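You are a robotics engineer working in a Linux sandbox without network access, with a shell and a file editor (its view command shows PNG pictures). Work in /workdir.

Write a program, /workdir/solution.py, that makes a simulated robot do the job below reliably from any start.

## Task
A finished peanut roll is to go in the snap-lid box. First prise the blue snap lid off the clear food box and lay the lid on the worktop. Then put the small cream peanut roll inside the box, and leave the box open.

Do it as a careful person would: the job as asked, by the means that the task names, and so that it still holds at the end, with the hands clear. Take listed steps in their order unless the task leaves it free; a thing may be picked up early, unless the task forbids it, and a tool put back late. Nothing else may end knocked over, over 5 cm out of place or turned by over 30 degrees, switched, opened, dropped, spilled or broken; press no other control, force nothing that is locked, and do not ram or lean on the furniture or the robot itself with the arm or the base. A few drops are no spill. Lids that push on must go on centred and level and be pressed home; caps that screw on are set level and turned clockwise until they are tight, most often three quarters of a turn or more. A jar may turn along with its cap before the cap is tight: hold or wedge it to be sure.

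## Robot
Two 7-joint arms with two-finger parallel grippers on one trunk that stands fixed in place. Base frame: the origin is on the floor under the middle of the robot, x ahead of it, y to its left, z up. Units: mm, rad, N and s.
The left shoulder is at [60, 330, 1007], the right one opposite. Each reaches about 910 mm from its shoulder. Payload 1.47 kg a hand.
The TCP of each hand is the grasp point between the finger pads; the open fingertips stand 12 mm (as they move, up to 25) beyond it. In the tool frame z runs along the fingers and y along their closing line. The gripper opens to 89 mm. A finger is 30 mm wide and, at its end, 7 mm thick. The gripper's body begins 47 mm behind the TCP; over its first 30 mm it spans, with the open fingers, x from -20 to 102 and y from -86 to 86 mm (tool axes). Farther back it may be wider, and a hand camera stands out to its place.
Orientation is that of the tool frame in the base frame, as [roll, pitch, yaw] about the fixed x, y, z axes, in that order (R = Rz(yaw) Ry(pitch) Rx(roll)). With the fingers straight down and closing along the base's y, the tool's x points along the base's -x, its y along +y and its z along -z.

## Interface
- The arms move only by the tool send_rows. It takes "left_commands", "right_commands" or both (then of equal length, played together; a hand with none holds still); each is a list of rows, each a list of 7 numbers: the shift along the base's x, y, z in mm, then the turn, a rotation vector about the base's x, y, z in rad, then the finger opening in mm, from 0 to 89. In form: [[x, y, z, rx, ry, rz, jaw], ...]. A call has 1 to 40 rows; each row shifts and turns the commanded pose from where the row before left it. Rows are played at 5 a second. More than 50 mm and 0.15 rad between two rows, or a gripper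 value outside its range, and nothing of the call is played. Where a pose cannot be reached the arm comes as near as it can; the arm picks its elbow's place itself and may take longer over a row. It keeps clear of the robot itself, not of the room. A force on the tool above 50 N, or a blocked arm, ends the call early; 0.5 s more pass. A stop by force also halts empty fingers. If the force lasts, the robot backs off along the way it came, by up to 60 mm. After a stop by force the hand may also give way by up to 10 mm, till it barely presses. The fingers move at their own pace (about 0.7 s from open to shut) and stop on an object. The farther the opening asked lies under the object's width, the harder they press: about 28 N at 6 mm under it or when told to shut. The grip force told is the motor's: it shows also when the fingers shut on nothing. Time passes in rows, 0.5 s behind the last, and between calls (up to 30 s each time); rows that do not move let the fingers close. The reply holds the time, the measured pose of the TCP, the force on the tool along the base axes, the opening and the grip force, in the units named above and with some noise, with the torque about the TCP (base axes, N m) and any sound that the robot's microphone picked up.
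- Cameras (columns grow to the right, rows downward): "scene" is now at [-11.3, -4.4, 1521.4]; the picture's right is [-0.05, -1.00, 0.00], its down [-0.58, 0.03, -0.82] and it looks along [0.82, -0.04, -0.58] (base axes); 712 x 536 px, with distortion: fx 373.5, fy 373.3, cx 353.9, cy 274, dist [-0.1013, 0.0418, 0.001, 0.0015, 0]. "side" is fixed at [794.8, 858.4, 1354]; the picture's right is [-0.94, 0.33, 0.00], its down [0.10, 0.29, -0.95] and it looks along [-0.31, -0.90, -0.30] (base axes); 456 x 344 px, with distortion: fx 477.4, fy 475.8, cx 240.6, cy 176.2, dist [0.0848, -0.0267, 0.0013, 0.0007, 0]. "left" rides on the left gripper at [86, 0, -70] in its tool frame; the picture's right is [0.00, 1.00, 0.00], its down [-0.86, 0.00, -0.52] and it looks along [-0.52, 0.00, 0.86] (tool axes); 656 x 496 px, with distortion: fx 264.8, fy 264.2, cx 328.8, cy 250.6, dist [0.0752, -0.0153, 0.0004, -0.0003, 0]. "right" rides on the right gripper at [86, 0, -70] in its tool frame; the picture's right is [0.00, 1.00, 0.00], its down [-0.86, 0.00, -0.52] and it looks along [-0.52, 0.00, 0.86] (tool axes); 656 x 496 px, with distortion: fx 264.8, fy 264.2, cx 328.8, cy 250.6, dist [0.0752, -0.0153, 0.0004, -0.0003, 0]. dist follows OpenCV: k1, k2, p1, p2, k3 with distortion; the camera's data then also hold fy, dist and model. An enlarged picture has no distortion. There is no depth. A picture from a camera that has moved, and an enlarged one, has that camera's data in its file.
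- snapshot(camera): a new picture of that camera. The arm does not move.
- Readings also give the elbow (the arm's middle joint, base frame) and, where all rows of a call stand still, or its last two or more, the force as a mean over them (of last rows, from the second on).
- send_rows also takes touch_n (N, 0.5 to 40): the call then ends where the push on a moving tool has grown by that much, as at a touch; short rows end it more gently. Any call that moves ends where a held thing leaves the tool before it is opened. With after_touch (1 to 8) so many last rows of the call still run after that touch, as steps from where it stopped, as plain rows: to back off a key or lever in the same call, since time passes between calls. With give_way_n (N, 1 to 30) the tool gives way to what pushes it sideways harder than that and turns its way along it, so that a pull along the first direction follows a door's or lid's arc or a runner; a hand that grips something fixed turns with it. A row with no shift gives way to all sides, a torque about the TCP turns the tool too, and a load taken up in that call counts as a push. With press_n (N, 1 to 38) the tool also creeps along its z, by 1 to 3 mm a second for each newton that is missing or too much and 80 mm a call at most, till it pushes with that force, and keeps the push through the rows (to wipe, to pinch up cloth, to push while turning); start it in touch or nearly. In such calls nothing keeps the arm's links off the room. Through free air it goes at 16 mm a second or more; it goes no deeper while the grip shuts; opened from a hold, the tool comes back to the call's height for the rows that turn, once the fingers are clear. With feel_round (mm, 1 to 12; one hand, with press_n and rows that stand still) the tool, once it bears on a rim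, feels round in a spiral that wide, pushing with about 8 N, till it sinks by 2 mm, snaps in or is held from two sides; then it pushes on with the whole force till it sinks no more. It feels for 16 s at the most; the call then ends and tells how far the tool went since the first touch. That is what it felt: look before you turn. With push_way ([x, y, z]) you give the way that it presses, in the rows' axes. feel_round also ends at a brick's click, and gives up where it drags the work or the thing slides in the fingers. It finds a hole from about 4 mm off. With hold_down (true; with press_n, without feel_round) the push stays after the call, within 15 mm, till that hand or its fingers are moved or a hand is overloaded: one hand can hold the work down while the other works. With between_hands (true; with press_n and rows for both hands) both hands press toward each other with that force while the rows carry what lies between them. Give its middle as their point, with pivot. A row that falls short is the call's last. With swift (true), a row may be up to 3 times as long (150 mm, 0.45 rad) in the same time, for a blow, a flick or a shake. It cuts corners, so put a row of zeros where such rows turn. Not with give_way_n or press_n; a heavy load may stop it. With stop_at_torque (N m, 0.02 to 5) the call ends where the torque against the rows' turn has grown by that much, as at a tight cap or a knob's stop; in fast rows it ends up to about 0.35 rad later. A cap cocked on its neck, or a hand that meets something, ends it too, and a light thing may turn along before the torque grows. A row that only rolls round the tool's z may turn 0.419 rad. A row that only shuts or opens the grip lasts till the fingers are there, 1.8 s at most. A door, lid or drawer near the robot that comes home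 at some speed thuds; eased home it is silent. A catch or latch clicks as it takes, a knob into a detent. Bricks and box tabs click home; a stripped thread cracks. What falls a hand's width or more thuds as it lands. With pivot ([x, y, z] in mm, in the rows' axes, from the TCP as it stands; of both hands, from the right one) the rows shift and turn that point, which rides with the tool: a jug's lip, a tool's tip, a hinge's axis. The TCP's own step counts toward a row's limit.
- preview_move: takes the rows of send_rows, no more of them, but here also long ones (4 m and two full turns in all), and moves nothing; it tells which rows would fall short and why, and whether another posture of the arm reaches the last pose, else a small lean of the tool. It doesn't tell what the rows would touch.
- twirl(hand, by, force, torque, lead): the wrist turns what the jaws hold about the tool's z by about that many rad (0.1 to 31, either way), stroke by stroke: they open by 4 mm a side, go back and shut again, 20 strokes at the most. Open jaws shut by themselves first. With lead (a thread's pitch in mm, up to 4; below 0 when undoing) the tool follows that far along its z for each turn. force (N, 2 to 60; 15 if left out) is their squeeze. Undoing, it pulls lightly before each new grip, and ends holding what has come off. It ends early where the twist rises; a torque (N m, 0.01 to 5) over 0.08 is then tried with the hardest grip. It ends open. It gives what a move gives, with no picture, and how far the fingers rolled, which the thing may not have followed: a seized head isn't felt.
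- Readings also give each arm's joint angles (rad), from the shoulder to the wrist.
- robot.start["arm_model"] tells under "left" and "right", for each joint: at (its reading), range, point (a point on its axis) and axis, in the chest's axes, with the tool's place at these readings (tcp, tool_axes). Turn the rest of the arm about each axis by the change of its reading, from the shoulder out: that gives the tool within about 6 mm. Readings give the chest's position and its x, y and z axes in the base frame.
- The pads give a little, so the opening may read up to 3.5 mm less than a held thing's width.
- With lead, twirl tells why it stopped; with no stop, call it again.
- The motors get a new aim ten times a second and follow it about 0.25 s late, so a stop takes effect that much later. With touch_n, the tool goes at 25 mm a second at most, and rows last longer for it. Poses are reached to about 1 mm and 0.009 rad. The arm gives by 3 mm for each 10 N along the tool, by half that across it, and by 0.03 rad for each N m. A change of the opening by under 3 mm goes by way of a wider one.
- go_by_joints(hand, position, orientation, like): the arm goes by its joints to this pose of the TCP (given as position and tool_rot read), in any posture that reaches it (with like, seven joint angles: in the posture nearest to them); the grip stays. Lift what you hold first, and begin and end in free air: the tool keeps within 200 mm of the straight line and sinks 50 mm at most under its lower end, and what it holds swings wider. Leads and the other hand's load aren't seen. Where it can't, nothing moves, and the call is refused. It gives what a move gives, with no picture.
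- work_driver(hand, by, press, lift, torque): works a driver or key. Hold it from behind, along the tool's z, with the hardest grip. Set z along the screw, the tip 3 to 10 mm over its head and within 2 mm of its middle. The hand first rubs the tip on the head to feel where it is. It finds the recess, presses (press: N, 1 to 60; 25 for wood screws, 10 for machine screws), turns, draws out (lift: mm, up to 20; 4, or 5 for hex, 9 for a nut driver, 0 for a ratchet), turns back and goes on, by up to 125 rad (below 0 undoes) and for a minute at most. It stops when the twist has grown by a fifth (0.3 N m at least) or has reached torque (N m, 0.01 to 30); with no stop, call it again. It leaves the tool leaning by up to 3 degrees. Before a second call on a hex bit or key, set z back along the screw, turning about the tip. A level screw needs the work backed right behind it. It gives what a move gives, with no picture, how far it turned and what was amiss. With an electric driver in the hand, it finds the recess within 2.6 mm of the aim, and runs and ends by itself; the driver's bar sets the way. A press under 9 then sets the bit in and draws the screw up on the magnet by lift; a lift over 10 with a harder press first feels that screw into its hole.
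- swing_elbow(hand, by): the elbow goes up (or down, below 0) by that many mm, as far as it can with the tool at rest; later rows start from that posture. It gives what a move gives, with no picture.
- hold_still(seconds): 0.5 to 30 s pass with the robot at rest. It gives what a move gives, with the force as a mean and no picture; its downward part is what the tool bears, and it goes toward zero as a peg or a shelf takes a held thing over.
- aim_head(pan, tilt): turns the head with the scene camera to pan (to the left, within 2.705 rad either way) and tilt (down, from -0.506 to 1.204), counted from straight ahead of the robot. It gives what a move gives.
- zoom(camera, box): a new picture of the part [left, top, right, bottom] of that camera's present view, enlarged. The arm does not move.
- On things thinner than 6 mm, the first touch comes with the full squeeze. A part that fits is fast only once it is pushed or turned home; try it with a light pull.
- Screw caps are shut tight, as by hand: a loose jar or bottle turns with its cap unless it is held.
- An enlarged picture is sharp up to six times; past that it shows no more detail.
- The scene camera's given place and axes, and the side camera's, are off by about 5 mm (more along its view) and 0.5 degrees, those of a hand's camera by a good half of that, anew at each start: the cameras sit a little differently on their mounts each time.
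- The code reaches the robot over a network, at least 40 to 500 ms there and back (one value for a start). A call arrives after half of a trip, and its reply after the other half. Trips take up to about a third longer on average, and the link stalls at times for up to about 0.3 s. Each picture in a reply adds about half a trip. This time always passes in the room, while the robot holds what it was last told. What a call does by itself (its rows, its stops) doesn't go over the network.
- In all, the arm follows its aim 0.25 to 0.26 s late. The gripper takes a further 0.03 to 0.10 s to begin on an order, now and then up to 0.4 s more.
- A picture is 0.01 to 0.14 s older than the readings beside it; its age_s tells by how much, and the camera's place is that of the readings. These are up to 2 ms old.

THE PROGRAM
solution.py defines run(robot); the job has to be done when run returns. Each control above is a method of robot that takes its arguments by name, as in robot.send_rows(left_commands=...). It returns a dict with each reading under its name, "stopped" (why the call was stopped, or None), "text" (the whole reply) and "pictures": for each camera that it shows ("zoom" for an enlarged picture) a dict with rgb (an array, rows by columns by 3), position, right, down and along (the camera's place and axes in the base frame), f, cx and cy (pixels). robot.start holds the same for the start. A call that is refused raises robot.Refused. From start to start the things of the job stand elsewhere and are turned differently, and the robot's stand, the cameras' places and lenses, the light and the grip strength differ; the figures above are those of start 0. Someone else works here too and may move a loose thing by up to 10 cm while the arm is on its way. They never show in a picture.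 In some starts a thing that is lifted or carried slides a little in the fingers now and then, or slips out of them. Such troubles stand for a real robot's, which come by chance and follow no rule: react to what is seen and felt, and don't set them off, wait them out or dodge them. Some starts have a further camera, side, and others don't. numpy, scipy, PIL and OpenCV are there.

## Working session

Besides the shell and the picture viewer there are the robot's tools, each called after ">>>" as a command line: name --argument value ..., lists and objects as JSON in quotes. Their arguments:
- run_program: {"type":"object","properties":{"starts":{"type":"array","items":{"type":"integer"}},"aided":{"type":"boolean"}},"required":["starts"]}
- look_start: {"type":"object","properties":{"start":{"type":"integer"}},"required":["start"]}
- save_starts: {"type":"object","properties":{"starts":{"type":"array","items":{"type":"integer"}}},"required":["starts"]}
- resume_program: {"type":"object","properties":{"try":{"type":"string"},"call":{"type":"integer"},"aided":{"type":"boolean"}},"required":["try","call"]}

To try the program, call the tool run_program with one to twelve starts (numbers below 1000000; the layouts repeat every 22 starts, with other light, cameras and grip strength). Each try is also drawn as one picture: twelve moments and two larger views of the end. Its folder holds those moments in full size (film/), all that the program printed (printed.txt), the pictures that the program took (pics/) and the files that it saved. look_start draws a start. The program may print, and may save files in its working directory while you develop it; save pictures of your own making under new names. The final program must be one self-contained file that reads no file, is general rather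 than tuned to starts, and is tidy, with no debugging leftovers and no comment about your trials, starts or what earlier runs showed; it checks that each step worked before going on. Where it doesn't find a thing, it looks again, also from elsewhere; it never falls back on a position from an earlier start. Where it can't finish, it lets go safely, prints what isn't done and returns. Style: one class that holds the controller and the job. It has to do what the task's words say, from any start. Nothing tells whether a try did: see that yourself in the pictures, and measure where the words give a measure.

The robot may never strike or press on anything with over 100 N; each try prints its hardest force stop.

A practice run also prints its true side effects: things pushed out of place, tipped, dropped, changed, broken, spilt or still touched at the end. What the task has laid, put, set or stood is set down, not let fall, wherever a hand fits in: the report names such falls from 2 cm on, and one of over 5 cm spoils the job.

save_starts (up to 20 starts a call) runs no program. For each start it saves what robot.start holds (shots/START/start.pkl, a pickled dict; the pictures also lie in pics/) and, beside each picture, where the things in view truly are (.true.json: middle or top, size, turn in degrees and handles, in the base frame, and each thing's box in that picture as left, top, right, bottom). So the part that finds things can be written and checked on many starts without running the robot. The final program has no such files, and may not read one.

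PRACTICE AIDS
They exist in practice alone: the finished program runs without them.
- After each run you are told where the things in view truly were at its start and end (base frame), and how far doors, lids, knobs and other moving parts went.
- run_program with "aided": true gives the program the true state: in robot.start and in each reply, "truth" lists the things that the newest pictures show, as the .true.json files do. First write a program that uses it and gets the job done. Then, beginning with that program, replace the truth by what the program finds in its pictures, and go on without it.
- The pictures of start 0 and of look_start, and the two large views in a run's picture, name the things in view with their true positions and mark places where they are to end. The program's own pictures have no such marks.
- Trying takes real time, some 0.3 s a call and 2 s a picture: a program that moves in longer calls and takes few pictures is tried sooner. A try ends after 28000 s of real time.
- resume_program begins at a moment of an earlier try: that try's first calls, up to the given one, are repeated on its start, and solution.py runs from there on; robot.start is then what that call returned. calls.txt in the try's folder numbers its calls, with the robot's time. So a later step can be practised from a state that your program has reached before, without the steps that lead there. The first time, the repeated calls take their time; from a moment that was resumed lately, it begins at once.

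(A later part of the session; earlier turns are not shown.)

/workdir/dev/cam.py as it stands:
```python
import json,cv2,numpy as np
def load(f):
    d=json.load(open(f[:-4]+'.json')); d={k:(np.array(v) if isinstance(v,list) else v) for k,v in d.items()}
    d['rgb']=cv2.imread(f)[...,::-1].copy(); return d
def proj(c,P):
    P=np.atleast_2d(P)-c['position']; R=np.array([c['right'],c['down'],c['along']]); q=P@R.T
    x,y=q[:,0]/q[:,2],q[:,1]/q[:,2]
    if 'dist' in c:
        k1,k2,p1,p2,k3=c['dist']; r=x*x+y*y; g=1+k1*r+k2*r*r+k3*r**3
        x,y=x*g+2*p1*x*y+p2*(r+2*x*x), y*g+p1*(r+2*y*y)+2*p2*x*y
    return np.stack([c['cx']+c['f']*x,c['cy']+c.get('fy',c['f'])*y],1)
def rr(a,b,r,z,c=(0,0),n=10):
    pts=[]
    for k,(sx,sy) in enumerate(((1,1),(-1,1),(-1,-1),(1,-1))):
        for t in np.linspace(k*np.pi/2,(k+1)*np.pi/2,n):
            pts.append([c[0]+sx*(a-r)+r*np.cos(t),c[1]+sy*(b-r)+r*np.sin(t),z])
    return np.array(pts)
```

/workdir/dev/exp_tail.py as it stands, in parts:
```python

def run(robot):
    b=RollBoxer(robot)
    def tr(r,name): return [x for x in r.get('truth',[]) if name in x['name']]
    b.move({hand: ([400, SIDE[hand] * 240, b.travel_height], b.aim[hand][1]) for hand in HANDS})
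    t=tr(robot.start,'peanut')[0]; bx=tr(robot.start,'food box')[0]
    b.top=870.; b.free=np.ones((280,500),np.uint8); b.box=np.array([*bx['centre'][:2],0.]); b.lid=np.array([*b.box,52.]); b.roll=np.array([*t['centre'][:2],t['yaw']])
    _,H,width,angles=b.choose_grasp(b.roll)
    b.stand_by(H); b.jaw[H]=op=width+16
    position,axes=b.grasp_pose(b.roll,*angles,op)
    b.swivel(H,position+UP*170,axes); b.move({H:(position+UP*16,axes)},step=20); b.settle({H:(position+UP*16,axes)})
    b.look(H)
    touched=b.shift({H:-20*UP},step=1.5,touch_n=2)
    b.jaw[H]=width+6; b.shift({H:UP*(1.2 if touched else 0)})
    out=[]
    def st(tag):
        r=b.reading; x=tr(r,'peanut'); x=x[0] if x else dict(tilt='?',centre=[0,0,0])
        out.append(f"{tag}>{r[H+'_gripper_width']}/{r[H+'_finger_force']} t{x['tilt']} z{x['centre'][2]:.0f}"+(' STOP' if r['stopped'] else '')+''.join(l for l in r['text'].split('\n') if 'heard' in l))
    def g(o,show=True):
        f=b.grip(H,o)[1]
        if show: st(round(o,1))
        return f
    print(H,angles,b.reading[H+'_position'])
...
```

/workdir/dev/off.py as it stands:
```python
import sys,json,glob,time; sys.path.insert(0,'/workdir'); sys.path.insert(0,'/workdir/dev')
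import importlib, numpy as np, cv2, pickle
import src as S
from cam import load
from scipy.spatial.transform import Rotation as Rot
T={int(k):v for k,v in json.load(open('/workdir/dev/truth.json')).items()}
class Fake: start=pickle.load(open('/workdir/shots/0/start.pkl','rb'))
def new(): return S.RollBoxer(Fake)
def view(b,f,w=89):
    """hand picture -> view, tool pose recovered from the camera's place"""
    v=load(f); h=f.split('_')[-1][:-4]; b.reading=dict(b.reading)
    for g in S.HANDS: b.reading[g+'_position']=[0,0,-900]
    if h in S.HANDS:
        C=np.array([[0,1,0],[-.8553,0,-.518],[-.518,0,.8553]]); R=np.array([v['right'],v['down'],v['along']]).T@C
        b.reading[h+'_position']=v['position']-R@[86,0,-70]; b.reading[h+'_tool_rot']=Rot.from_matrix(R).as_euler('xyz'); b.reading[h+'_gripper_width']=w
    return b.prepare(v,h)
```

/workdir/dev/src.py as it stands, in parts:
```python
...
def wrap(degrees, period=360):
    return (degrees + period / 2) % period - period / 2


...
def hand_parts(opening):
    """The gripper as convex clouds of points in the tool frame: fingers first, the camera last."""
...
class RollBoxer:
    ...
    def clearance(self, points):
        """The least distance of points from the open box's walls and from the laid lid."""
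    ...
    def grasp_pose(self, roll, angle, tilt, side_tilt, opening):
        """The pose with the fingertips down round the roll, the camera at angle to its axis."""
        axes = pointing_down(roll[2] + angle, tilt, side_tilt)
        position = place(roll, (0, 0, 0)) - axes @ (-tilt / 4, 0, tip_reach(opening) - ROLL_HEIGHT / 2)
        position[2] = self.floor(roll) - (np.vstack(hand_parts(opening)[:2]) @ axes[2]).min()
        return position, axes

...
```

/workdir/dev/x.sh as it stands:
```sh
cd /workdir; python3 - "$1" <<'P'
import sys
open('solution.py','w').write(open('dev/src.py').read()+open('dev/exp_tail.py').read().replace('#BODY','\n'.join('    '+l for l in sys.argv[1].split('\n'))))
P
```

>>> run_program --starts '[1,3,4,9,14,5]' --aided true

```text
start 1: the program ran to its end; ended at 126 s after 65 calls; force stops 0; side effects: none; picture: runs/019_start1/film.png
truly, at the start (base frame, mm): food box middle [600.0, -51.0, 900.0], turned 0.0 degrees; frying cupboard worktop top [758.0, -230.0, 870.0], turned -90.0 degrees; dropped peanut roll middle [625.0, 198.0, 875.0], turned 150.0 degrees; lid middle [600.0, -51.0, 929.0], turned 0.0 degrees; kitchen scale tare button middle [512.0, 495.0, 929.0], slid to -0.0 (shut 0.0, open 2.0)
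truly, at the end (base frame, mm): food box middle [600.0, -51.0, 900.0], turned 0.0 degrees; frying cupboard worktop top [758.0, -230.0, 870.0], turned -90.0 degrees; dropped peanut roll middle [626.0, 198.0, 875.0], turned 150.0 degrees; lid middle [600.0, -51.0, 929.0], turned 0.0 degrees; kitchen scale tare button middle [512.0, 495.0, 929.0], slid to -0.0 (shut 0.0, open 2.0); kitchen roll middle [958.0, 219.0, 985.0], turned 0.0 degrees; kitchen scale middle [598.0, 550.0, 919.0], turned -90.0 degrees; lid middle [908.0, 510.0, 1029.0], turned -90.0 degrees; flour jar middle [908.0, 510.0, 971.0], turned -90.0 degrees
truly, parts that move: kitchen scale tare button slides from 0 (shut) to 2 (open) mm: -0 at the start, -0 to -0 on the way, -0 at the end; left frying cupboard door turns from 0 (shut) to 108 (open) degrees: 0 at the start, 0 to 0 on the way, 0 at the end
left (180, 0, 0) [625.3, 198.2, 896.3]
ask 11.0
11.0>10.8/1.1 t4 z875 | up>10.8/0.4 t4 z889 | 
 | 11.0>10.8/0.5 t6 z875 | up>10.8/0.6 t6 z890 | 
 | 11.0>11.3/0.1 t5 z875 | up>11.3/0.4 t5 z890 | 
 | 11.0>11.7/1.0 t6 z875 | up>11.7/0.0 t6 z891 | 
 | 11.0>11.8/0.2 t6 z875 | up>11.8/0.4 t6 z889 | 
 | 11.0>11.6/0.3 t6 z875 | up>11.6/0.0 t6 z890 | 
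 | 11.0>11.6/0.0 t6 z875 | up>11.6/0.0 t6 z889 | 
 | 11.0>10.6/1.0 t5 z875 | up>10.6/0.7 t5 z890 | 
 | 11.0>11.1/0.6 t5 z875 | up>11.1/0.7 t5 z890 | 
 | 11.0>11.8/1.6 t8 z875 | up>11.8/1.1 t8 z889 | 
 | 11.0>11.7/0.2 t6 z875 | up>11.7/0.5 t6 z889 | 
 | 11.0>11.3/0.1 t1 z875 | up>11.3/0.0 t1 z891 | 
 | 11.0>10.7/0.6 t6 z875 | up>10.7/1.2 t6 z890 | 
 | 11.0>11.1/0.5 t7 z875 | up>11.1/0.5 t7 z890 | 
 | 20>20.0/0.1 t6 z875

start 3: the program ran to its end; ended at 109 s after 65 calls; force stops 0; side effects: none; picture: runs/019_start3/film.png
truly, at the start (base frame, mm): food box middle [600.0, -113.0, 900.0], turned 0.0 degrees; frying cupboard worktop top [758.0, -230.0, 870.0], turned -90.0 degrees; dropped peanut roll middle [506.0, 199.0, 875.0], turned -82.0 degrees; lid middle [600.0, -113.0, 929.0], turned 0.0 degrees
truly, at the end (base frame, mm): food box middle [600.0, -113.0, 900.0], turned 0.0 degrees; frying cupboard worktop top [758.0, -230.0, 870.0], turned -90.0 degrees; dropped peanut roll middle [507.0, 200.0, 875.0], turned -82.0 degrees; kitchen scale tare button middle [512.0, 495.0, 929.0], slid to -0.0 (shut 0.0, open 2.0); lid middle [600.0, -113.0, 929.0], turned 0.0 degrees; kitchen scale middle [598.0, 550.0, 919.0], turned -90.0 degrees
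truly, parts that move: kitchen scale tare button slides from 0 (shut) to 2 (open) mm: -0 at the start, -0 to -0 on the way, -0 at the end; left frying cupboard door turns from 0 (shut) to 108 (open) degrees: 0 at the start, 0 to 0 on the way, 0 at the end
left (180, 0, 0) [506.1, 198.6, 896.1]
ask 10.7
10.7>10.6/1.3 t7 z875 | up>10.6/0.6 t7 z890 | 
 | 10.7>11.4/1.4 t5 z875 | up>11.4/0.0 t5 z890 | 
 | 10.7>11.8/0.2 t5 z875 | up>11.8/0.5 t5 z890 | 
 | 10.7>10.8/1.0 t7 z875 | up>10.8/0.8 t7 z890 | 
 | 10.7>11.2/1.2 t6 z875 | up>11.2/0.6 t6 z890 | 
 | 10.7>11.1/1.1 t5 z875 | up>11.1/0.5 t5 z890 | 
 | 10.7>10.7/1.2 t4 z875 | up>10.7/0.9 t4 z890 | 
 | 10.7>10.6/1.0 t7 z875 | up>10.6/0.3 t7 z890 | 
 | 10.7>11.3/0.5 t5 z875 | up>11.3/0.2 t5 z890 | 
 | 10.7>11.4/0.9 t5 z875 | up>11.4/0.7 t5 z889 | 
 | 10.7>10.8/0.6 t8 z875 | up>10.8/1.3 t8 z890 | 
 | 10.7>10.9/1.0 t5 z875 | up>10.9/0.6 t5 z890 | 
 | 10.7>11.3/0.4 t5 z875 | up>11.3/0.7 t5 z890 | 
 | 10.7>11.3/0.1 t5 z875 | up>11.3/0.9 t5 z890 | 
 | 20>20.7/0.1 t6 z875

start 4: the program ran to its end; ended at 105 s after 65 calls; force stops 0; side effects: none; picture: runs/019_start4/film.png
truly, at the start (base frame, mm): food box middle [600.0, -85.0, 900.0], turned 0.0 degrees; frying cupboard worktop top [758.0, -280.0, 870.0], turned -90.0 degrees; dropped peanut roll middle [658.0, 183.0, 875.0], turned -89.0 degrees; lid middle [600.0, -85.0, 929.0], turned 0.0 degrees; kitchen scale tare button middle [512.0, 445.0, 929.0], slid to -0.0 (shut 0.0, open 2.0)
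truly, at the end (base frame, mm): food box middle [600.0, -85.0, 900.0], turned 0.0 degrees; frying cupboard worktop top [758.0, -280.0, 870.0], turned -90.0 degrees; dropped peanut roll middle [658.0, 184.0, 875.0], turned -89.0 degrees; lid middle [600.0, -85.0, 929.0], turned 0.0 degrees; kitchen roll middle [958.0, 185.0, 985.0], turned 0.0 degrees; kitchen scale tare button middle [512.0, 445.0, 929.0], slid to -0.0 (shut 0.0, open 2.0); kitchen scale middle [598.0, 500.0, 919.0], turned -90.0 degrees; flour jar middle [908.0, 460.0, 971.0], turned -90.0 degrees
truly, parts that move: kitchen scale tare button slides from 0 (shut) to 2 (open) mm: -0 at the start, -0 to -0 on the way, -0 at the end
left (180, 0, 0) [658.1, 183.0, 896.2]
ask 10.7
10.7>11.4/1.1 t7 z875 | up>11.4/0.5 t7 z890 | 
 | 10.7>11.1/0.1 t5 z875 | up>11.1/0.3 t5 z890 | 
 | 10.7>10.8/1.0 t5 z875 | up>10.8/1.3 t5 z889 | 
 | 10.7>10.9/0.8 t6 z875 | up>10.9/0.7 t6 z889 | 
 | 10.7>10.9/0.7 t4 z875 | up>10.9/1.1 t4 z890 | 
 | 10.7>11.2/0.7 t6 z875 | up>11.2/0.0 t6 z890 | 
 | 10.7>10.5/0.9 t4 z875 | up>10.5/0.8 t4 z890 | 
 | 10.7>10.7/0.7 t7 z875 | up>10.7/0.6 t7 z889 | 
 | 10.7>11.3/0.6 t6 z875 | up>11.3/0.7 t6 z890 | 
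 | 10.7>10.6/1.0 t6 z875 | up>10.6/0.5 t6 z890 | 
 | 10.7>10.6/0.9 t5 z875 | up>10.6/0.4 t5 z890 | 
 | 10.7>11.2/0.6 t5 z875 | up>11.2/0.6 t5 z889 | 
 | 10.7>10.9/0.6 t6 z875 | up>10.9/0.1 t6 z890 | 
 | 10.7>10.7/0.7 t4 z875 | up>10.7/0.7 t4 z890 | 
 | 20>19.6/0.1 t6 z875

start 9: the program ran to its end; ended at 128 s after 66 calls; force stops 0; side effects: none; picture: runs/019_start9/film.png
truly, at the start (base frame, mm): food box middle [600.0, -134.0, 900.0], turned 0.0 degrees; frying cupboard worktop top [758.0, -230.0, 870.0], turned -90.0 degrees; dropped peanut roll middle [546.0, 146.0, 875.0], turned -54.0 degrees; lid middle [600.0, -134.0, 929.0], turned 0.0 degrees
truly, at the end (base frame, mm): food box middle [600.0, -134.0, 900.0], turned 0.0 degrees; frying cupboard worktop top [758.0, -230.0, 870.0], turned -90.0 degrees; dropped peanut roll middle [546.0, 146.0, 875.0], turned -54.0 degrees; lid middle [600.0, -134.0, 929.0], turned 0.0 degrees; kitchen scale tare button middle [512.0, 495.0, 929.0], slid to -0.0 (shut 0.0, open 2.0); kitchen roll middle [958.0, 136.0, 985.0], turned 0.0 degrees; kitchen scale middle [598.0, 550.0, 919.0], turned -90.0 degrees
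truly, parts that move: kitchen scale tare button slides from 0 (shut) to 2 (open) mm: -0 at the start, -0 to -0 on the way, -0 at the end; left frying cupboard door turns from 0 (shut) to 108 (open) degrees: 0 at the start, 0 to 0 on the way, 0 at the end
left (0, 0, 0) [546.0, 146.2, 896.5]
ask 10.4
10.4>11.2/1.2 t7 z875 | up>11.2/0.1 t7 z890 | 
 | 10.4>10.4/1.5 t8 z875 | up>10.4/1.4 t8 z891 | 
 | 10.4>10.8/1.3 t5 z875 | up>10.8/0.4 t5 z890 | 
 | 10.4>9.2/6.0 t12 z875 | up>9.2/5.6 t12 z889 | 
 | 10.4>10.2/1.2 t3 z875 | up>10.2/1.2 t3 z890 | 
 | 10.4>10.7/1.1 t6 z875 | up>10.7/0.9 t6 z889 | 
 | 10.4>11.3/0.9 t5 z875 | up>11.3/0.5 t5 z889 | 
 | 10.4>10.2/1.2 t7 z875 | up>10.2/0.9 t7 z889 | 
 | 10.4>10.8/0.8 t6 z875 | up>10.8/0.8 t6 z890 | 
 | 10.4>10.9/1.1 t7 z875 | up>10.9/0.7 t7 z890 | 
 | 10.4>10.7/1.3 t5 z875 | up>10.7/0.9 t5 z890 | 
 | 10.4>11.1/1.1 t8 z875 | up>10.9/0.6 t8 z890 | 
 | 10.4>10.6/1.7 t6 z875 | up>10.6/0.8 t6 z889 | 
 | 10.4>11.0/1.3 t6 z875 | up>11.0/1.0 t6 z888 | 
 | 20>19.7/0.1 t6 z875

start 14: the program ran to its end; ended at 125 s after 66 calls; force stops 0; side effects: none; picture: runs/019_start14/film.png
truly, at the start (base frame, mm): food box middle [600.0, -82.0, 900.0], turned 0.0 degrees; frying cupboard worktop top [758.0, -230.0, 870.0], turned -90.0 degrees; dropped peanut roll middle [649.0, 153.0, 875.0], turned 21.0 degrees; lid middle [600.0, -82.0, 929.0], turned 0.0 degrees; kitchen scale tare button middle [512.0, 495.0, 929.0], slid to -0.0 (shut 0.0, open 2.0)
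truly, at the end (base frame, mm): food box middle [600.0, -82.0, 900.0], turned 0.0 degrees; frying cupboard worktop top [758.0, -230.0, 870.0], turned -90.0 degrees; dropped peanut roll middle [649.0, 153.0, 875.0], turned 21.0 degrees; lid middle [600.0, -82.0, 929.0], turned 0.0 degrees; kitchen roll middle [958.0, 188.0, 985.0], turned 0.0 degrees; kitchen scale middle [598.0, 550.0, 919.0], turned -90.0 degrees; flour jar middle [908.0, 510.0, 971.0], turned -90.0 degrees
truly, parts that move: kitchen scale tare button slides from 0 (shut) to 2 (open) mm: -0 at the start, -0 to -0 on the way, -0 at the end; left frying cupboard door turns from 0 (shut) to 108 (open) degrees: 0 at the start, 0 to 0 on the way, 0 at the end
left (0, 0, 0) [649.1, 152.4, 896.3]
ask 10.4
10.4>9.6/5.1 t6 z875 | up>9.6/5.0 t6 z890 | 
 | 10.4>10.6/1.0 t6 z875 | up>10.6/1.1 t6 z890 | 
 | 10.4>11.2/1.1 t6 z875 | up>11.2/0.6 t6 z890 | 
 | 10.4>10.5/0.9 t5 z875 | up>10.5/1.1 t5 z890 | 
 | 10.4>11.0/1.1 t5 z875 | up>11.0/0.6 t5 z890 | 
 | 10.4>11.0/1.5 t5 z875 | up>11.0/1.7 t5 z889 | 
 | 10.4>10.7/0.6 t6 z875 | up>10.7/0.7 t6 z890 | 
 | 10.4>10.8/1.6 t5 z875 | up>10.8/1.2 t5 z890 | 
 | 10.4>10.7/1.1 t5 z875 | up>10.7/0.6 t5 z890 | 
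 | 10.4>9.6/4.9 t8 z875 | up>9.6/5.3 t8 z889 | 
 | 10.4>10.6/1.2 t6 z875 | up>10.6/0.8 t6 z889 | 
 | 10.4>9.3/5.4 t6 z875 | up>9.3/5.8 t6 z890 | 
 | 10.4>10.9/0.7 t5 z875 | up>10.9/0.5 t5 z890 | 
 | 10.4>9.5/5.3 t8 z875 | up>9.5/4.7 t8 z890 | 
 | 20>20.1/0.1 t6 z875

start 5: the program ran to its end; ended at 115 s after 65 calls; force stops 0; side effects: none; picture: runs/019_start5/film.png
truly, at the start (base frame, mm): food box middle [600.0, -171.0, 900.0], turned 0.0 degrees; frying cupboard worktop top [758.0, -330.0, 870.0], turned -90.0 degrees; dropped peanut roll middle [657.0, 137.0, 875.0], turned -65.0 degrees; lid middle [600.0, -171.0, 929.0], turned 0.0 degrees; kitchen scale tare button middle [512.0, 395.0, 929.0], slid to -0.0 (shut 0.0, open 2.0)
truly, at the end (base frame, mm): food box middle [600.0, -171.0, 900.0], turned 0.0 degrees; frying cupboard worktop top [758.0, -330.0, 870.0], turned -90.0 degrees; dropped peanut roll middle [656.0, 138.0, 875.0], turned -65.0 degrees; lid middle [600.0, -171.0, 929.0], turned 0.0 degrees; kitchen roll middle [958.0, 99.0, 985.0], turned 0.0 degrees; kitchen scale tare button middle [512.0, 395.0, 929.0], slid to -0.0 (shut 0.0, open 2.0); kitchen scale middle [598.0, 450.0, 919.0], turned -90.0 degrees; lid middle [908.0, 410.0, 1029.0], turned -90.0 degrees; flour jar middle [908.0, 410.0, 971.0], turned -90.0 degrees
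truly, parts that move: kitchen scale tare button slides from 0 (shut) to 2 (open) mm: -0 at the start, -0 to -0 on the way, -0 at the end
left (180, 0, 0) [657.0, 136.7, 895.4]
ask 11.0
11.0>10.9/0.6 t5 z875 | up>10.9/0.4 t5 z891 | 
 | 11.0>11.3/0.7 t7 z875 | up>11.3/0.1 t7 z890 | 
 | 11.0>11.7/0.3 t6 z875 | up>11.7/0.4 t6 z890 | 
 | 11.0>11.7/0.0 t7 z875 | up>11.7/0.1 t7 z890 | 
 | 11.0>11.6/0.0 t6 z875 | up>11.6/0.1 t6 z890 | 
 | 11.0>10.8/0.5 t6 z875 | up>10.8/0.6 t6 z891 | 
 | 11.0>11.0/0.3 t7 z875 | up>11.0/0.7 t7 z889 | 
 | 11.0>11.7/0.0 t6 z875 | up>11.7/0.6 t6 z889 | 
 | 11.0>11.7/0.5 t7 z875 | up>11.7/0.5 t7 z890 | 
 | 11.0>11.6/0.2 t6 z875 | up>11.6/0.3 t6 z889 | 
 | 11.0>10.9/0.3 t6 z875 | up>10.9/0.5 t6 z889 | 
 | 11.0>11.1/1.1 t6 z875 | up>11.1/0.2 t6 z890 | 
 | 11.0>11.7/0.3 t7 z875 | up>11.7/0.0 t7 z891 | 
 | 11.0>11.7/0.4 t8 z875 | up>11.7/0.3 t8 z890 | 
 | 20>20.4/0.2 t6 z875
```

```bash
cd /workdir && sed -i 's/^    _,H,width,angles=b.choose_grasp(b.roll)/    _,H,width,angles=b.choose_grasp(b.roll)\n    if LENGTHWISE: width=37; angles=min([(a,0,0) for a in (90,270)],key=lambda a:abs(b.wrist_roll(H,*b.grasp_pose(b.roll,*a,50))-40))/; s/^def run(robot):/LENGTHWISE=1\ndef run(robot):/' dev/exp_tail.py && sh dev/x.sh "for ask in (36.5,36,35.5,35,34.5,34,33.5,33):
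  for k in range(2):
    g(ask); b.shift({H:15*UP},step=5,rest=1); st('up'); b.move({H:(np.append(position[:2],b.aim[H][0][2]-15) if not b.reading['stopped'] else position+1.2*UP,axes)},step=3); g(43,0)
  out.append('\n')
g(50)"
```

```text
(no output)
```

>>> run_program --starts '[1,3,9,14]' --aided true

```text
start 1: the program ran to its end; ended at 141 s after 73 calls; force stops 0; side effects: none; picture: runs/020_start1/film.png
truly, at the start (base frame, mm): food box middle [600.0, -51.0, 900.0], turned 0.0 degrees; frying cupboard worktop top [758.0, -230.0, 870.0], turned -90.0 degrees; dropped peanut roll middle [625.0, 198.0, 875.0], turned 150.0 degrees; lid middle [600.0, -51.0, 929.0], turned 0.0 degrees; kitchen scale tare button middle [512.0, 495.0, 929.0], slid to -0.0 (shut 0.0, open 2.0)
truly, at the end (base frame, mm): food box middle [600.0, -51.0, 900.0], turned 0.0 degrees; frying cupboard worktop top [758.0, -230.0, 870.0], turned -90.0 degrees; dropped peanut roll middle [624.0, 200.0, 875.0], turned 172.0 degrees; lid middle [600.0, -51.0, 929.0], turned 0.0 degrees; kitchen scale tare button middle [512.0, 495.0, 929.0], slid to -0.0 (shut 0.0, open 2.0); kitchen roll middle [958.0, 219.0, 985.0], turned 0.0 degrees; kitchen scale middle [598.0, 550.0, 919.0], turned -90.0 degrees; lid middle [908.0, 510.0, 1029.0], turned -90.0 degrees; flour jar middle [908.0, 510.0, 971.0], turned -90.0 degrees
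truly, parts that move: kitchen scale tare button slides from 0 (shut) to 2 (open) mm: -0 at the start, -0 to -0 on the way, -0 at the end; left frying cupboard door turns from 0 (shut) to 108 (open) degrees: 0 at the start, 0 to 0 on the way, 0 at the end
left (270, 0, 0) [625.3, 198.4, 893.7]
36.5>37.2/0.7 t6 z875 | up>36.6/0.0 t6 z875 | 36.5>36.6/0.0 t6 z875 | up>36.6/0.1 t6 z875 | 
 | 36>36.1/0.3 t6 z875 | up>35.7/0.1 t6 z875 | 36>35.1/0.6 t6 z875 | up>35.1/0.3 t6 z889 | 
 | 35.5>35.2/0.6 t6 z875 | up>34.9/0.2 t6 z889 | 35.5>35.4/0.0 t6 z875 | up>35.4/0.0 t6 z875 | 
 | 35>35.6/0.0 t6 z875 | up>35.6/0.1 t6 z875 | 35>35.6/0.1 t6 z875 | up>35.1/0.0 t6 z875 | 
 | 34.5>33.6/1.3 t6 z875 | up>33.6/0.2 t6 z888 | 34.5>34.5/0.9 t6 z875 | up>34.5/0.2 t6 z875 | 
 | 34>33.1/0.1 t18 z875 | up>33.1/0.1 t5 z875 | 34>34.6/0.1 t6 z875 | up>34.6/0.1 t6 z875 | 
 | 33.5>33.2/0.5 t6 z875 | up>33.2/0.1 t6 z875 | 33.5>32.9/0.1 t6 z875 | up>32.9/0.0 t6 z875 | 
 | 33>33.0/0.1 t6 z875 | up>33.0/0.0 t6 z875 | 33>33.3/0.1 t6 z875 | up>33.3/0.0 t6 z875 | 
 | 50>50.3/0.0 t6 z875

start 3: the program ran to its end; ended at 123 s after 73 calls; force stops 0; side effects: none; picture: runs/020_start3/film.png
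truly, at the start (base frame, mm): food box middle [600.0, -113.0, 900.0], turned 0.0 degrees; frying cupboard worktop top [758.0, -230.0, 870.0], turned -90.0 degrees; dropped peanut roll middle [506.0, 199.0, 875.0], turned -82.0 degrees; lid middle [600.0, -113.0, 929.0], turned 0.0 degrees
truly, at the end (base frame, mm): food box middle [600.0, -113.0, 900.0], turned 0.0 degrees; frying cupboard worktop top [758.0, -230.0, 870.0], turned -90.0 degrees; dropped peanut roll middle [507.0, 200.0, 875.0], turned -74.0 degrees; kitchen scale tare button middle [512.0, 495.0, 929.0], slid to -0.0 (shut 0.0, open 2.0); lid middle [600.0, -113.0, 929.0], turned 0.0 degrees; kitchen scale middle [598.0, 550.0, 919.0], turned -90.0 degrees
truly, parts that move: kitchen scale tare button slides from 0 (shut) to 2 (open) mm: -0 at the start, -0 to -0 on the way, -0 at the end; left frying cupboard door turns from 0 (shut) to 108 (open) degrees: 0 at the start, 0 to 0 on the way, 0 at the end
left (90, 0, 0) [505.8, 198.5, 893.8]
36.5>36.7/0.8 t5 z875 | up>36.7/0.5 t5 z889 | 36.5>36.3/0.2 t6 z875 | up>36.3/0.1 t6 z888 | 
 | 36>35.5/0.6 t6 z875 | up>35.5/0.1 t6 z889 | 36>35.5/0.9 t7 z875 | up>35.5/0.5 t7 z889 | 
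 | 35.5>36.0/0.1 t6 z875 | up>36.0/0.4 t6 z888 | 35.5>35.2/1.0 t6 z875 | up>35.2/0.1 t6 z889 | 
 | 35>35.5/0.7 t7 z875 | up>35.2/0.6 t7 z889 | 35>34.8/0.9 t7 z875 | up>34.8/0.6 t7 z889 | 
 | 34.5>34.8/0.5 t7 z875 | up>34.8/0.8 t7 z889 | 34.5>34.2/1.0 t6 z875 | up>34.2/0.3 t6 z889 | 
 | 34>34.3/1.7 t7 z875 | up>34.3/0.9 t7 z888 | 34>34.1/1.3 t7 z875 | up>34.1/0.7 t7 z889 | 
 | 33.5>33.7/1.0 t6 z875 | up>33.7/1.0 t6 z888 | 33.5>34.3/1.5 t5 z875 | up>33.7/0.6 t5 z889 | 
 | 33>33.3/1.4 t6 z875 | up>33.3/1.2 t6 z889 | 33>33.5/1.2 t5 z875 | up>33.5/0.2 t5 z889 | 
 | 50>50.3/0.1 t6 z875

start 9: the program ran to its end; ended at 140 s after 73 calls; force stops 0; side effects: none; picture: runs/020_start9/film.png
truly, at the start (base frame, mm): food box middle [600.0, -134.0, 900.0], turned 0.0 degrees; frying cupboard worktop top [758.0, -230.0, 870.0], turned -90.0 degrees; dropped peanut roll middle [546.0, 146.0, 875.0], turned -54.0 degrees; lid middle [600.0, -134.0, 929.0], turned 0.0 degrees
truly, at the end (base frame, mm): food box middle [600.0, -134.0, 900.0], turned 0.0 degrees; frying cupboard worktop top [758.0, -230.0, 870.0], turned -90.0 degrees; dropped peanut roll middle [548.0, 149.0, 875.0], turned -30.0 degrees; lid middle [600.0, -134.0, 929.0], turned 0.0 degrees; kitchen scale tare button middle [512.0, 495.0, 929.0], slid to -0.0 (shut 0.0, open 2.0); kitchen roll middle [958.0, 136.0, 985.0], turned 0.0 degrees; kitchen scale middle [598.0, 550.0, 919.0], turned -90.0 degrees
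truly, parts that move: kitchen scale tare button slides from 0 (shut) to 2 (open) mm: -0 at the start, -0 to -0 on the way, -0 at the end; left frying cupboard door turns from 0 (shut) to 108 (open) degrees: 0 at the start, 0 to 0 on the way, 0 at the end
left (90, 0, 0) [545.5, 145.5, 893.9]
36.5>37.2/1.0 t6 z875 | up>37.1/0.1 t6 z875 | 36.5>36.1/0.1 t6 z875 | up>36.1/0.1 t6 z875 | 
 | 36>36.0/0.1 t6 z875 | up>36.0/0.0 t6 z875 | 36>35.9/0.1 t6 z875 | up>35.9/0.1 t6 z875 | 
 | 35.5>35.2/0.1 t6 z875 | up>35.2/0.1 t6 z875 | 35.5>38.7/0.1 t6 z875 | up>36.0/0.1 t6 z875 | 
 | 35>34.9/0.1 t6 z875 | up>34.9/0.1 t6 z875 | 35>34.9/0.0 t6 z875 | up>35.2/0.0 t6 z875 | 
 | 34.5>34.0/0.1 t6 z875 | up>34.0/0.2 t6 z875 | 34.5>33.7/0.0 t6 z875 | up>33.7/0.0 t6 z875 | 
 | 34>33.8/0.0 t6 z875 | up>33.8/0.0 t6 z875 | 34>33.9/0.4 t6 z875 | up>33.9/0.0 t6 z875 | 
 | 33.5>32.5/0.0 t6 z875 | up>32.5/0.0 t6 z875 | 33.5>33.2/0.0 t6 z875 | up>33.2/0.1 t6 z875 | 
 | 33>32.9/0.0 t6 z875 | up>32.9/0.1 t6 z875 | 33>32.7/0.0 t6 z875 | up>32.7/0.0 t6 z875 | 
 | 50>50.0/0.0 t6 z875

start 14: the program ran to its end; ended at 137 s after 73 calls; force stops 0; side effects: none; picture: runs/020_start14/film.png
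truly, at the start (base frame, mm): food box middle [600.0, -82.0, 900.0], turned 0.0 degrees; frying cupboard worktop top [758.0, -230.0, 870.0], turned -90.0 degrees; dropped peanut roll middle [649.0, 153.0, 875.0], turned 21.0 degrees; lid middle [600.0, -82.0, 929.0], turned 0.0 degrees; kitchen scale tare button middle [512.0, 495.0, 929.0], slid to -0.0 (shut 0.0, open 2.0)
truly, at the end (base frame, mm): food box middle [600.0, -82.0, 900.0], turned 0.0 degrees; frying cupboard worktop top [758.0, -230.0, 870.0], turned -90.0 degrees; dropped peanut roll middle [649.0, 162.0, 875.0], turned 143.0 degrees; lid middle [600.0, -82.0, 929.0], turned 0.0 degrees; kitchen roll middle [958.0, 188.0, 985.0], turned 0.0 degrees; kitchen scale middle [598.0, 550.0, 919.0], turned -90.0 degrees; flour jar middle [908.0, 510.0, 971.0], turned -90.0 degrees
truly, parts that move: kitchen scale tare button slides from 0 (shut) to 2 (open) mm: -0 at the start, -0 to -0 on the way, -0 at the end; left frying cupboard door turns from 0 (shut) to 108 (open) degrees: 0 at the start, 0 to 0 on the way, 0 at the end
left (90, 0, 0) [648.7, 153.2, 893.9]
36.5>37.1/0.0 t6 z875 | up>37.1/0.0 t6 z875 | 36.5>36.3/0.6 t6 z875 | up>36.3/0.0 t6 z875 | 
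 | 36>35.8/0.1 t6 z875 | up>35.8/0.6 t6 z888 | 36>36.1/1.1 t6 z875 | up>35.6/0.0 t6 z875 | 
 | 35.5>36.1/0.1 t6 z875 | up>36.1/0.1 t6 z875 | 35.5>34.0/2.2 t5 z875 | up>33.5/1.2 t5 z888 | 
 | 35>35.4/0.3 t5 z875 | up>35.4/0.3 t5 z889 | 35>35.6/0.4 t5 z875 | up>35.3/0.6 t5 z888 | 
 | 34.5>35.3/0.7 t1 z875 | up>34.4/0.4 t1 z889 | 34.5>34.3/0.4 t4 z875 | up>34.3/0.4 t4 z888 | 
 | 34>34.0/1.0 t6 z875 | up>34.0/0.7 t6 z888 | 34>34.3/1.4 t5 z875 | up>34.0/0.1 t5 z888 | 
 | 33.5>33.6/1.8 t5 z875 | up>33.6/1.3 t5 z889 | 33.5>33.9/1.1 t5 z875 | up>33.6/1.1 t5 z888 | 
 | 33>33.1/1.7 t5 z875 | up>33.1/1.4 t5 z888 | 33>33.5/1.1 t6 z875 | up>32.6/0.1 t6 z875 | 
 | 50>50.3/0.0 t6 z875
```

```bash
cd /workdir && python3 - <<'E'
s=open('dev/exp_tail.py').read()
s=s.replace("width=37; angles=min([(a,0,0) for a in (90,270)]","A={625:60,506:120,658:45,546:135,649:75,657:105}[int(t['centre'][0])]; width=math.hypot(37*math.sin(math.radians(A)),12*math.cos(math.radians(A))); angles=min([(a,0,0) for a in (A,A+180)]")
s=s.replace("""t{x['tilt']} z{x['centre'][2]:.0f}\"""","""t{x['tilt']} y{wrap(x.get('yaw',0)-b.roll[2]-angles[0],180):.0f} z{x['centre'][2]:.0f}\"""")
open('dev/exp_tail.py','w').write(s)
E
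sh dev/x.sh "for ask in np.arange(10.6,width+1,3.1)[::-1]:
    if g(ask)>1.5: break
b.shift({H:15*UP},step=5,rest=1); st('up'); b.move({H:(position+1.2*UP,axes)},step=3); g(b.jaw[H]+9)"
```

```text
(no output)
```

>>> run_program --starts '[1,3,4,9,14,5]' --aided true

```text
start 1: the program ran to its end; ended at 36 s after 16 calls; force stops 0; side effects: none; picture: runs/021_start1/film.png
truly, at the start (base frame, mm): food box middle [600.0, -51.0, 900.0], turned 0.0 degrees; frying cupboard worktop top [758.0, -230.0, 870.0], turned -90.0 degrees; dropped peanut roll middle [625.0, 198.0, 875.0], turned 150.0 degrees; lid middle [600.0, -51.0, 929.0], turned 0.0 degrees; kitchen scale tare button middle [512.0, 495.0, 929.0], slid to -0.0 (shut 0.0, open 2.0)
truly, at the end (base frame, mm): food box middle [600.0, -51.0, 900.0], turned 0.0 degrees; frying cupboard worktop top [758.0, -230.0, 870.0], turned -90.0 degrees; dropped peanut roll middle [623.0, 197.0, 875.0], turned 162.0 degrees; lid middle [600.0, -51.0, 929.0], turned 0.0 degrees; kitchen scale tare button middle [512.0, 495.0, 929.0], slid to -0.0 (shut 0.0, open 2.0); kitchen roll middle [958.0, 219.0, 985.0], turned 0.0 degrees; kitchen scale middle [598.0, 550.0, 919.0], turned -90.0 degrees; lid middle [908.0, 510.0, 1029.0], turned -90.0 degrees; flour jar middle [908.0, 510.0, 971.0], turned -90.0 degrees
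truly, parts that move: kitchen scale tare button slides from 0 (shut) to 2 (open) mm: -0 at the start, -0 to -0 on the way, -0 at the end; left frying cupboard door turns from 0 (shut) to 108 (open) degrees: 0 at the start, 0 to 0 on the way, 0 at the end
left (240, 0, 0) [625.2, 198.6, 894.3]
32.3>31.8/0.0 t6 y-60 z875 | 29.2>28.6/0.0 t6 y-60 z875 | 26.1>26.1/0.1 t6 y-54 z875 | 23.0>22.9/1.4 t6 y-49 z875 | 19.9>21.1/2.5 t6 y-48 z875 | up>20.8/1.5 t6 y-48 z888 | 28.9>28.4/0.0 t6 y-48 z875

start 3: the program ran to its end; ended at 27 s after 13 calls; force stops 0; side effects: none; picture: runs/021_start3/film.png
truly, at the start (base frame, mm): food box middle [600.0, -113.0, 900.0], turned 0.0 degrees; frying cupboard worktop top [758.0, -230.0, 870.0], turned -90.0 degrees; dropped peanut roll middle [506.0, 199.0, 875.0], turned -82.0 degrees; lid middle [600.0, -113.0, 929.0], turned 0.0 degrees
truly, at the end (base frame, mm): food box middle [600.0, -113.0, 900.0], turned 0.0 degrees; frying cupboard worktop top [758.0, -230.0, 870.0], turned -90.0 degrees; dropped peanut roll middle [505.0, 199.0, 875.0], turned -120.0 degrees; kitchen scale tare button middle [512.0, 495.0, 929.0], slid to -0.0 (shut 0.0, open 2.0); lid middle [600.0, -113.0, 929.0], turned 0.0 degrees; kitchen scale middle [598.0, 550.0, 919.0], turned -90.0 degrees
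truly, parts that move: kitchen scale tare button slides from 0 (shut) to 2 (open) mm: -0 at the start, -0 to -0 on the way, -0 at the end; left frying cupboard door turns from 0 (shut) to 108 (open) degrees: 0 at the start, 0 to 0 on the way, 0 at the end
left (120, 0, 0) [506.1, 198.5, 894.3]
32.3>33.1/1.5 t6 y60 z875 | 29.2>31.0/2.7 t6 y60 z875 | up>29.4/0.0 t6 y22 z875 STOP | 38.2>38.5/0.1 t6 y22 z875

start 4: the program ran to its end; ended at 30 s after 15 calls; force stops 0; side effects: none; picture: runs/021_start4/film.png
truly, at the start (base frame, mm): food box middle [600.0, -85.0, 900.0], turned 0.0 degrees; frying cupboard worktop top [758.0, -280.0, 870.0], turned -90.0 degrees; dropped peanut roll middle [658.0, 183.0, 875.0], turned -89.0 degrees; lid middle [600.0, -85.0, 929.0], turned 0.0 degrees; kitchen scale tare button middle [512.0, 445.0, 929.0], slid to -0.0 (shut 0.0, open 2.0)
truly, at the end (base frame, mm): food box middle [600.0, -85.0, 900.0], turned 0.0 degrees; frying cupboard worktop top [758.0, -280.0, 870.0], turned -90.0 degrees; dropped peanut roll middle [659.0, 183.0, 875.0], turned -89.0 degrees; lid middle [600.0, -85.0, 929.0], turned 0.0 degrees; kitchen roll middle [958.0, 185.0, 985.0], turned 0.0 degrees; kitchen scale tare button middle [512.0, 445.0, 929.0], slid to -0.0 (shut 0.0, open 2.0); kitchen scale middle [598.0, 500.0, 919.0], turned -90.0 degrees; flour jar middle [908.0, 460.0, 971.0], turned -90.0 degrees
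truly, parts that move: kitchen scale tare button slides from 0 (shut) to 2 (open) mm: -0 at the start, -0 to -0 on the way, -0 at the end
left (45, 0, 0) [657.6, 183.4, 894.7]
26.1>26.5/0.4 t6 y-45 z875 | 23.0>23.4/0.1 t6 y-45 z875 | 19.9>20.5/2.2 t6 y-45 z875 | up>20.5/1.7 t6 y-45 z889 | 28.9>28.4/0.1 t6 y-45 z875

start 9: the program ran to its end; ended at 37 s after 17 calls; force stops 0; side effects: none; picture: runs/021_start9/film.png
truly, at the start (base frame, mm): food box middle [600.0, -134.0, 900.0], turned 0.0 degrees; frying cupboard worktop top [758.0, -230.0, 870.0], turned -90.0 degrees; dropped peanut roll middle [546.0, 146.0, 875.0], turned -54.0 degrees; lid middle [600.0, -134.0, 929.0], turned 0.0 degrees
truly, at the end (base frame, mm): food box middle [600.0, -134.0, 900.0], turned 0.0 degrees; frying cupboard worktop top [758.0, -230.0, 870.0], turned -90.0 degrees; dropped peanut roll middle [549.0, 157.0, 875.0], turned -99.0 degrees; lid middle [600.0, -134.0, 929.0], turned 0.0 degrees; kitchen scale tare button middle [512.0, 495.0, 929.0], slid to -0.0 (shut 0.0, open 2.0); kitchen roll middle [958.0, 136.0, 985.0], turned 0.0 degrees; kitchen scale middle [598.0, 550.0, 919.0], turned -90.0 degrees
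truly, parts that move: kitchen scale tare button slides from 0 (shut) to 2 (open) mm: -0 at the start, -0 to -0 on the way, -0 at the end; left frying cupboard door turns from 0 (shut) to 108 (open) degrees: 0 at the start, 0 to 0 on the way, 0 at the end
left (135, 0, 0) [545.4, 145.4, 894.8]
26.1>25.6/0.3 t6 y9 z875 | 23.0>22.7/0.1 t6 y9 z875 | 19.9>19.7/0.0 t6 y9 z875 | 16.8>16.8/0.1 t6 y9 z875 | 13.7>13.5/0.1 t6 y8 z875 | 10.6>10.5/0.3 t14 y0 z875 | up>11.3/0.8 t14 y0 z890 | 19.6>20.1/0.0 t6 y0 z875

start 14: the program ran to its end; ended at 36 s after 17 calls; force stops 0; side effects: none; picture: runs/021_start14/film.png
truly, at the start (base frame, mm): food box middle [600.0, -82.0, 900.0], turned 0.0 degrees; frying cupboard worktop top [758.0, -230.0, 870.0], turned -90.0 degrees; dropped peanut roll middle [649.0, 153.0, 875.0], turned 21.0 degrees; lid middle [600.0, -82.0, 929.0], turned 0.0 degrees; kitchen scale tare button middle [512.0, 495.0, 929.0], slid to -0.0 (shut 0.0, open 2.0)
truly, at the end (base frame, mm): food box middle [600.0, -82.0, 900.0], turned 0.0 degrees; frying cupboard worktop top [758.0, -230.0, 870.0], turned -90.0 degrees; dropped peanut roll middle [649.0, 152.0, 875.0], turned 46.0 degrees; lid middle [600.0, -82.0, 929.0], turned 0.0 degrees; kitchen roll middle [958.0, 188.0, 985.0], turned 0.0 degrees; kitchen scale middle [598.0, 550.0, 919.0], turned -90.0 degrees; flour jar middle [908.0, 510.0, 971.0], turned -90.0 degrees
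truly, parts that move: kitchen scale tare button slides from 0 (shut) to 2 (open) mm: -0 at the start, -0 to -0 on the way, -0 at the end; left frying cupboard door turns from 0 (shut) to 108 (open) degrees: 0 at the start, 0 to 0 on the way, 0 at the end
left (75, 0, 0) [649.0, 153.1, 894.0]
35.4>35.2/0.6 t6 y-75 z875 | 32.3>32.1/0.8 t5 y-74 z875 | 29.2>28.7/0.3 t6 y-59 z875 STOP | 26.1>26.0/0.0 t6 y-53 z875 | 23.0>23.3/0.2 t4 y-50 z875 | 19.9>20.8/2.7 t4 y-50 z875 | up>20.8/3.1 t4 y-50 z890 | 28.9>29.5/0.1 t6 y-50 z875

start 5: the program ran to its end; ended at 32 s after 14 calls; force stops 0; side effects: none; picture: runs/021_start5/film.png
truly, at the start (base frame, mm): food box middle [600.0, -171.0, 900.0], turned 0.0 degrees; frying cupboard worktop top [758.0, -330.0, 870.0], turned -90.0 degrees; dropped peanut roll middle [657.0, 137.0, 875.0], turned -65.0 degrees; lid middle [600.0, -171.0, 929.0], turned 0.0 degrees; kitchen scale tare button middle [512.0, 395.0, 929.0], slid to -0.0 (shut 0.0, open 2.0)
truly, at the end (base frame, mm): food box middle [600.0, -171.0, 900.0], turned 0.0 degrees; frying cupboard worktop top [758.0, -330.0, 870.0], turned -90.0 degrees; dropped peanut roll middle [657.0, 137.0, 875.0], turned -66.0 degrees; lid middle [600.0, -171.0, 929.0], turned 0.0 degrees; kitchen roll middle [958.0, 99.0, 985.0], turned 0.0 degrees; kitchen scale tare button middle [512.0, 395.0, 929.0], slid to -0.0 (shut 0.0, open 2.0); kitchen scale middle [598.0, 450.0, 919.0], turned -90.0 degrees; lid middle [908.0, 410.0, 1029.0], turned -90.0 degrees; flour jar middle [908.0, 410.0, 971.0], turned -90.0 degrees
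truly, parts that move: kitchen scale tare button slides from 0 (shut) to 2 (open) mm: -0 at the start, -0 to -0 on the way, -0 at the end
left (105, 0, 0) [656.3, 137.8, 894.2]
35.4>35.4/0.1 t6 y75 z875 | 32.3>32.9/1.9 t6 y74 z875 STOP | up>32.9/1.3 t6 y74 z889 | 41.3>41.4/0.0 t6 y74 z875
```

```bash
cd /workdir/dev && cat > t13.py <<'E'
from off import *
from src import *
b=new(); b.top=870.; b.box=np.array([527.,-50,0]); b.lid=np.array([600.,-300,0,9.5])
for yaw in (0,20,-20,45,90):
  print('yaw',yaw)
  for g in (10,20,30,40,50,60,70):
    roll=np.array([507,-5+g,yaw]); row=[]
    for angle,op in ((0,26),(47,40),(60,44),(72,48),(90,50),(135,42)):
        best=(-99,)
        cloud=np.vstack(hand_parts(op))
        for a in (angle,angle+180):
          for tilt,st in itertools.product(range(-24,25,8),(0,6,-6,12,-12) if angle==0 else (0,6,-6)):
            p,ax=b.grasp_pose(roll,a,tilt,st,op); best=max(best,(round(b.clearance(cloud@ax.T+p)),-abs(tilt),-abs(st)))
        row.append(f'{angle}:{best[0]:3d}({-best[1]},{-best[2]})')
    print('  gap',g,*row)
E
python3 t13.py
```

```text
yaw 0
  gap 10 0: -5(0,0) 47: -4(24,6) 60: -4(24,6) 72: -4(0,6) 90: -3(24,0) 135: -5(0,0)
  gap 20 0: -4(0,6) 47: -4(8,6) 60: -4(16,6) 72: -4(0,0) 90:  3(8,0) 135: -4(8,6)
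  gap 30 0: -1(0,12) 47: -2(8,6) 60: -1(16,6) 72:  4(8,6) 90: 13(8,0) 135: -3(0,0)
  gap 40 0:  5(0,12) 47:  7(24,6) 60:  9(16,6) 72: 14(8,6) 90: 23(8,0) 135:  6(24,6)
  gap 50 0: 10(0,12) 47: 15(24,6) 60: 19(16,6) 72: 24(8,6) 90: 31(8,0) 135: 15(24,6)
  gap 60 0: 14(0,12) 47: 24(24,6) 60: 29(16,6) 72: 33(16,6) 90: 40(16,0) 135: 24(24,6)
  gap 70 0: 18(0,12) 47: 34(24,6) 60: 39(16,6) 72: 43(16,6) 90: 50(16,0) 135: 34(24,6)
yaw 20
  gap 10 0: -5(0,0) 47: -4(0,6) 60: -4(8,6) 72: -4(8,0) 90: -4(0,6) 135: -4(24,6)
  gap 20 0: -4(0,12) 47: -4(0,0) 60: -2(8,6) 72:  2(8,6) 90: -4(8,6) 135: -5(0,0)
  gap 30 0:  2(24,12) 47:  2(8,6) 60:  8(8,6) 72: 12(8,6) 90:  2(8,6) 135: -4(0,6)
  gap 40 0:  8(24,12) 47: 12(8,6) 60: 18(8,6) 72: 22(8,6) 90: 12(8,6) 135:  1(24,6)
  gap 50 0: 13(24,12) 47: 22(8,6) 60: 28(8,6) 72: 30(8,0) 90: 22(8,6) 135:  6(24,6)
  gap 60 0: 19(24,12) 47: 32(16,6) 60: 37(16,6) 72: 40(16,6) 90: 31(8,6) 135: 11(24,6)
  gap 70 0: 26(24,12) 47: 42(16,6) 60: 47(16,6) 72: 50(16,6) 90: 41(16,0) 135: 15(24,6)
yaw -20
  gap 10 0: -5(0,0) 47: -4(24,6) 60: -4(8,0) 72: -4(8,6) 90: -4(0,6) 135: -4(16,0)
  gap 20 0: -4(0,12) 47: -5(0,0) 60: -4(0,6) 72: -5(0,0) 90: -4(8,6) 135: -4(8,0)
  gap 30 0:  2(24,12) 47: -4(8,0) 60: -3(8,6) 72: -3(0,0) 90:  2(8,6) 135:  1(8,6)
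  gap 40 0:  8(24,12) 47:  1(24,6) 60:  3(24,6) 72:  5(16,6) 90: 12(8,6) 135: 11(8,6)
  gap 50 0: 13(24,12) 47:  7(24,6) 60: 11(24,6) 72: 15(24,6) 90: 22(8,6) 135: 21(8,6)
  gap 60 0: 19(24,12) 47: 11(24,6) 60: 16(24,6) 72: 25(24,6) 90: 31(8,6) 135: 31(16,6)
  gap 70 0: 26(24,12) 47: 17(24,6) 60: 26(24,6) 72: 35(24,6) 90: 41(16,0) 135: 41(16,6)
yaw 45
  gap 10 0: -4(16,12) 47: -4(8,0) 60: -4(8,0) 72: -4(8,6) 90: -4(8,0) 135:  0(0,0)
  gap 20 0: -4(8,6) 47:  2(8,0) 60: -3(0,0) 72: -4(8,6) 90: -4(8,6) 135: -5(0,0)
  gap 30 0:  3(16,12) 47: 12(8,0) 60:  6(8,6) 72: -1(8,6) 90: -4(0,6) 135: -4(0,0)
  gap 40 0: 12(24,12) 47: 22(8,0) 60: 16(8,6) 72:  9(16,0) 90:  3(24,6) 135: -1(0,6)
  gap 50 0: 22(24,12) 47: 30(8,0) 60: 26(8,6) 72: 19(16,0) 90: 13(24,6) 135:  1(0,6)
  gap 60 0: 32(24,12) 47: 40(16,0) 60: 34(8,6) 72: 29(16,0) 90: 22(24,6) 135:  6(0,6)
  gap 70 0: 42(24,12) 47: 50(16,0) 60: 44(16,0) 72: 39(16,6) 90: 32(24,6) 135: 10(0,6)
yaw 90
  gap 10 0: -3(24,0) 47: -5(0,0) 60: -4(16,6) 72: -2(0,6) 90:  3(0,6) 135: -5(0,0)
  gap 20 0:  3(8,0) 47: -5(0,0) 60: -5(0,0) 72: -5(0,0) 90: -5(0,0) 135: -4(8,6)
  gap 30 0: 13(8,0) 47: -3(0,0) 60: -4(0,6) 72: -4(8,6) 90: -4(0,6) 135: -3(0,0)
  gap 40 0: 23(8,0) 47:  6(24,6) 60:  2(24,6) 72: -1(8,6) 90: -2(0,0) 135:  6(24,6)
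  gap 50 0: 31(8,0) 47: 13(24,6) 60:  7(24,6) 72:  2(16,6) 90:  0(0,0) 135: 13(24,6)
  gap 60 0: 40(16,0) 47: 23(24,6) 60: 11(16,6) 72:  7(16,6) 90:  2(0,6) 135: 21(24,6)
  gap 70 0: 50(16,0) 47: 32(24,6) 60: 18(24,6) 72: 11(16,6) 90:  7(0,6) 135: 31(24,6)
```

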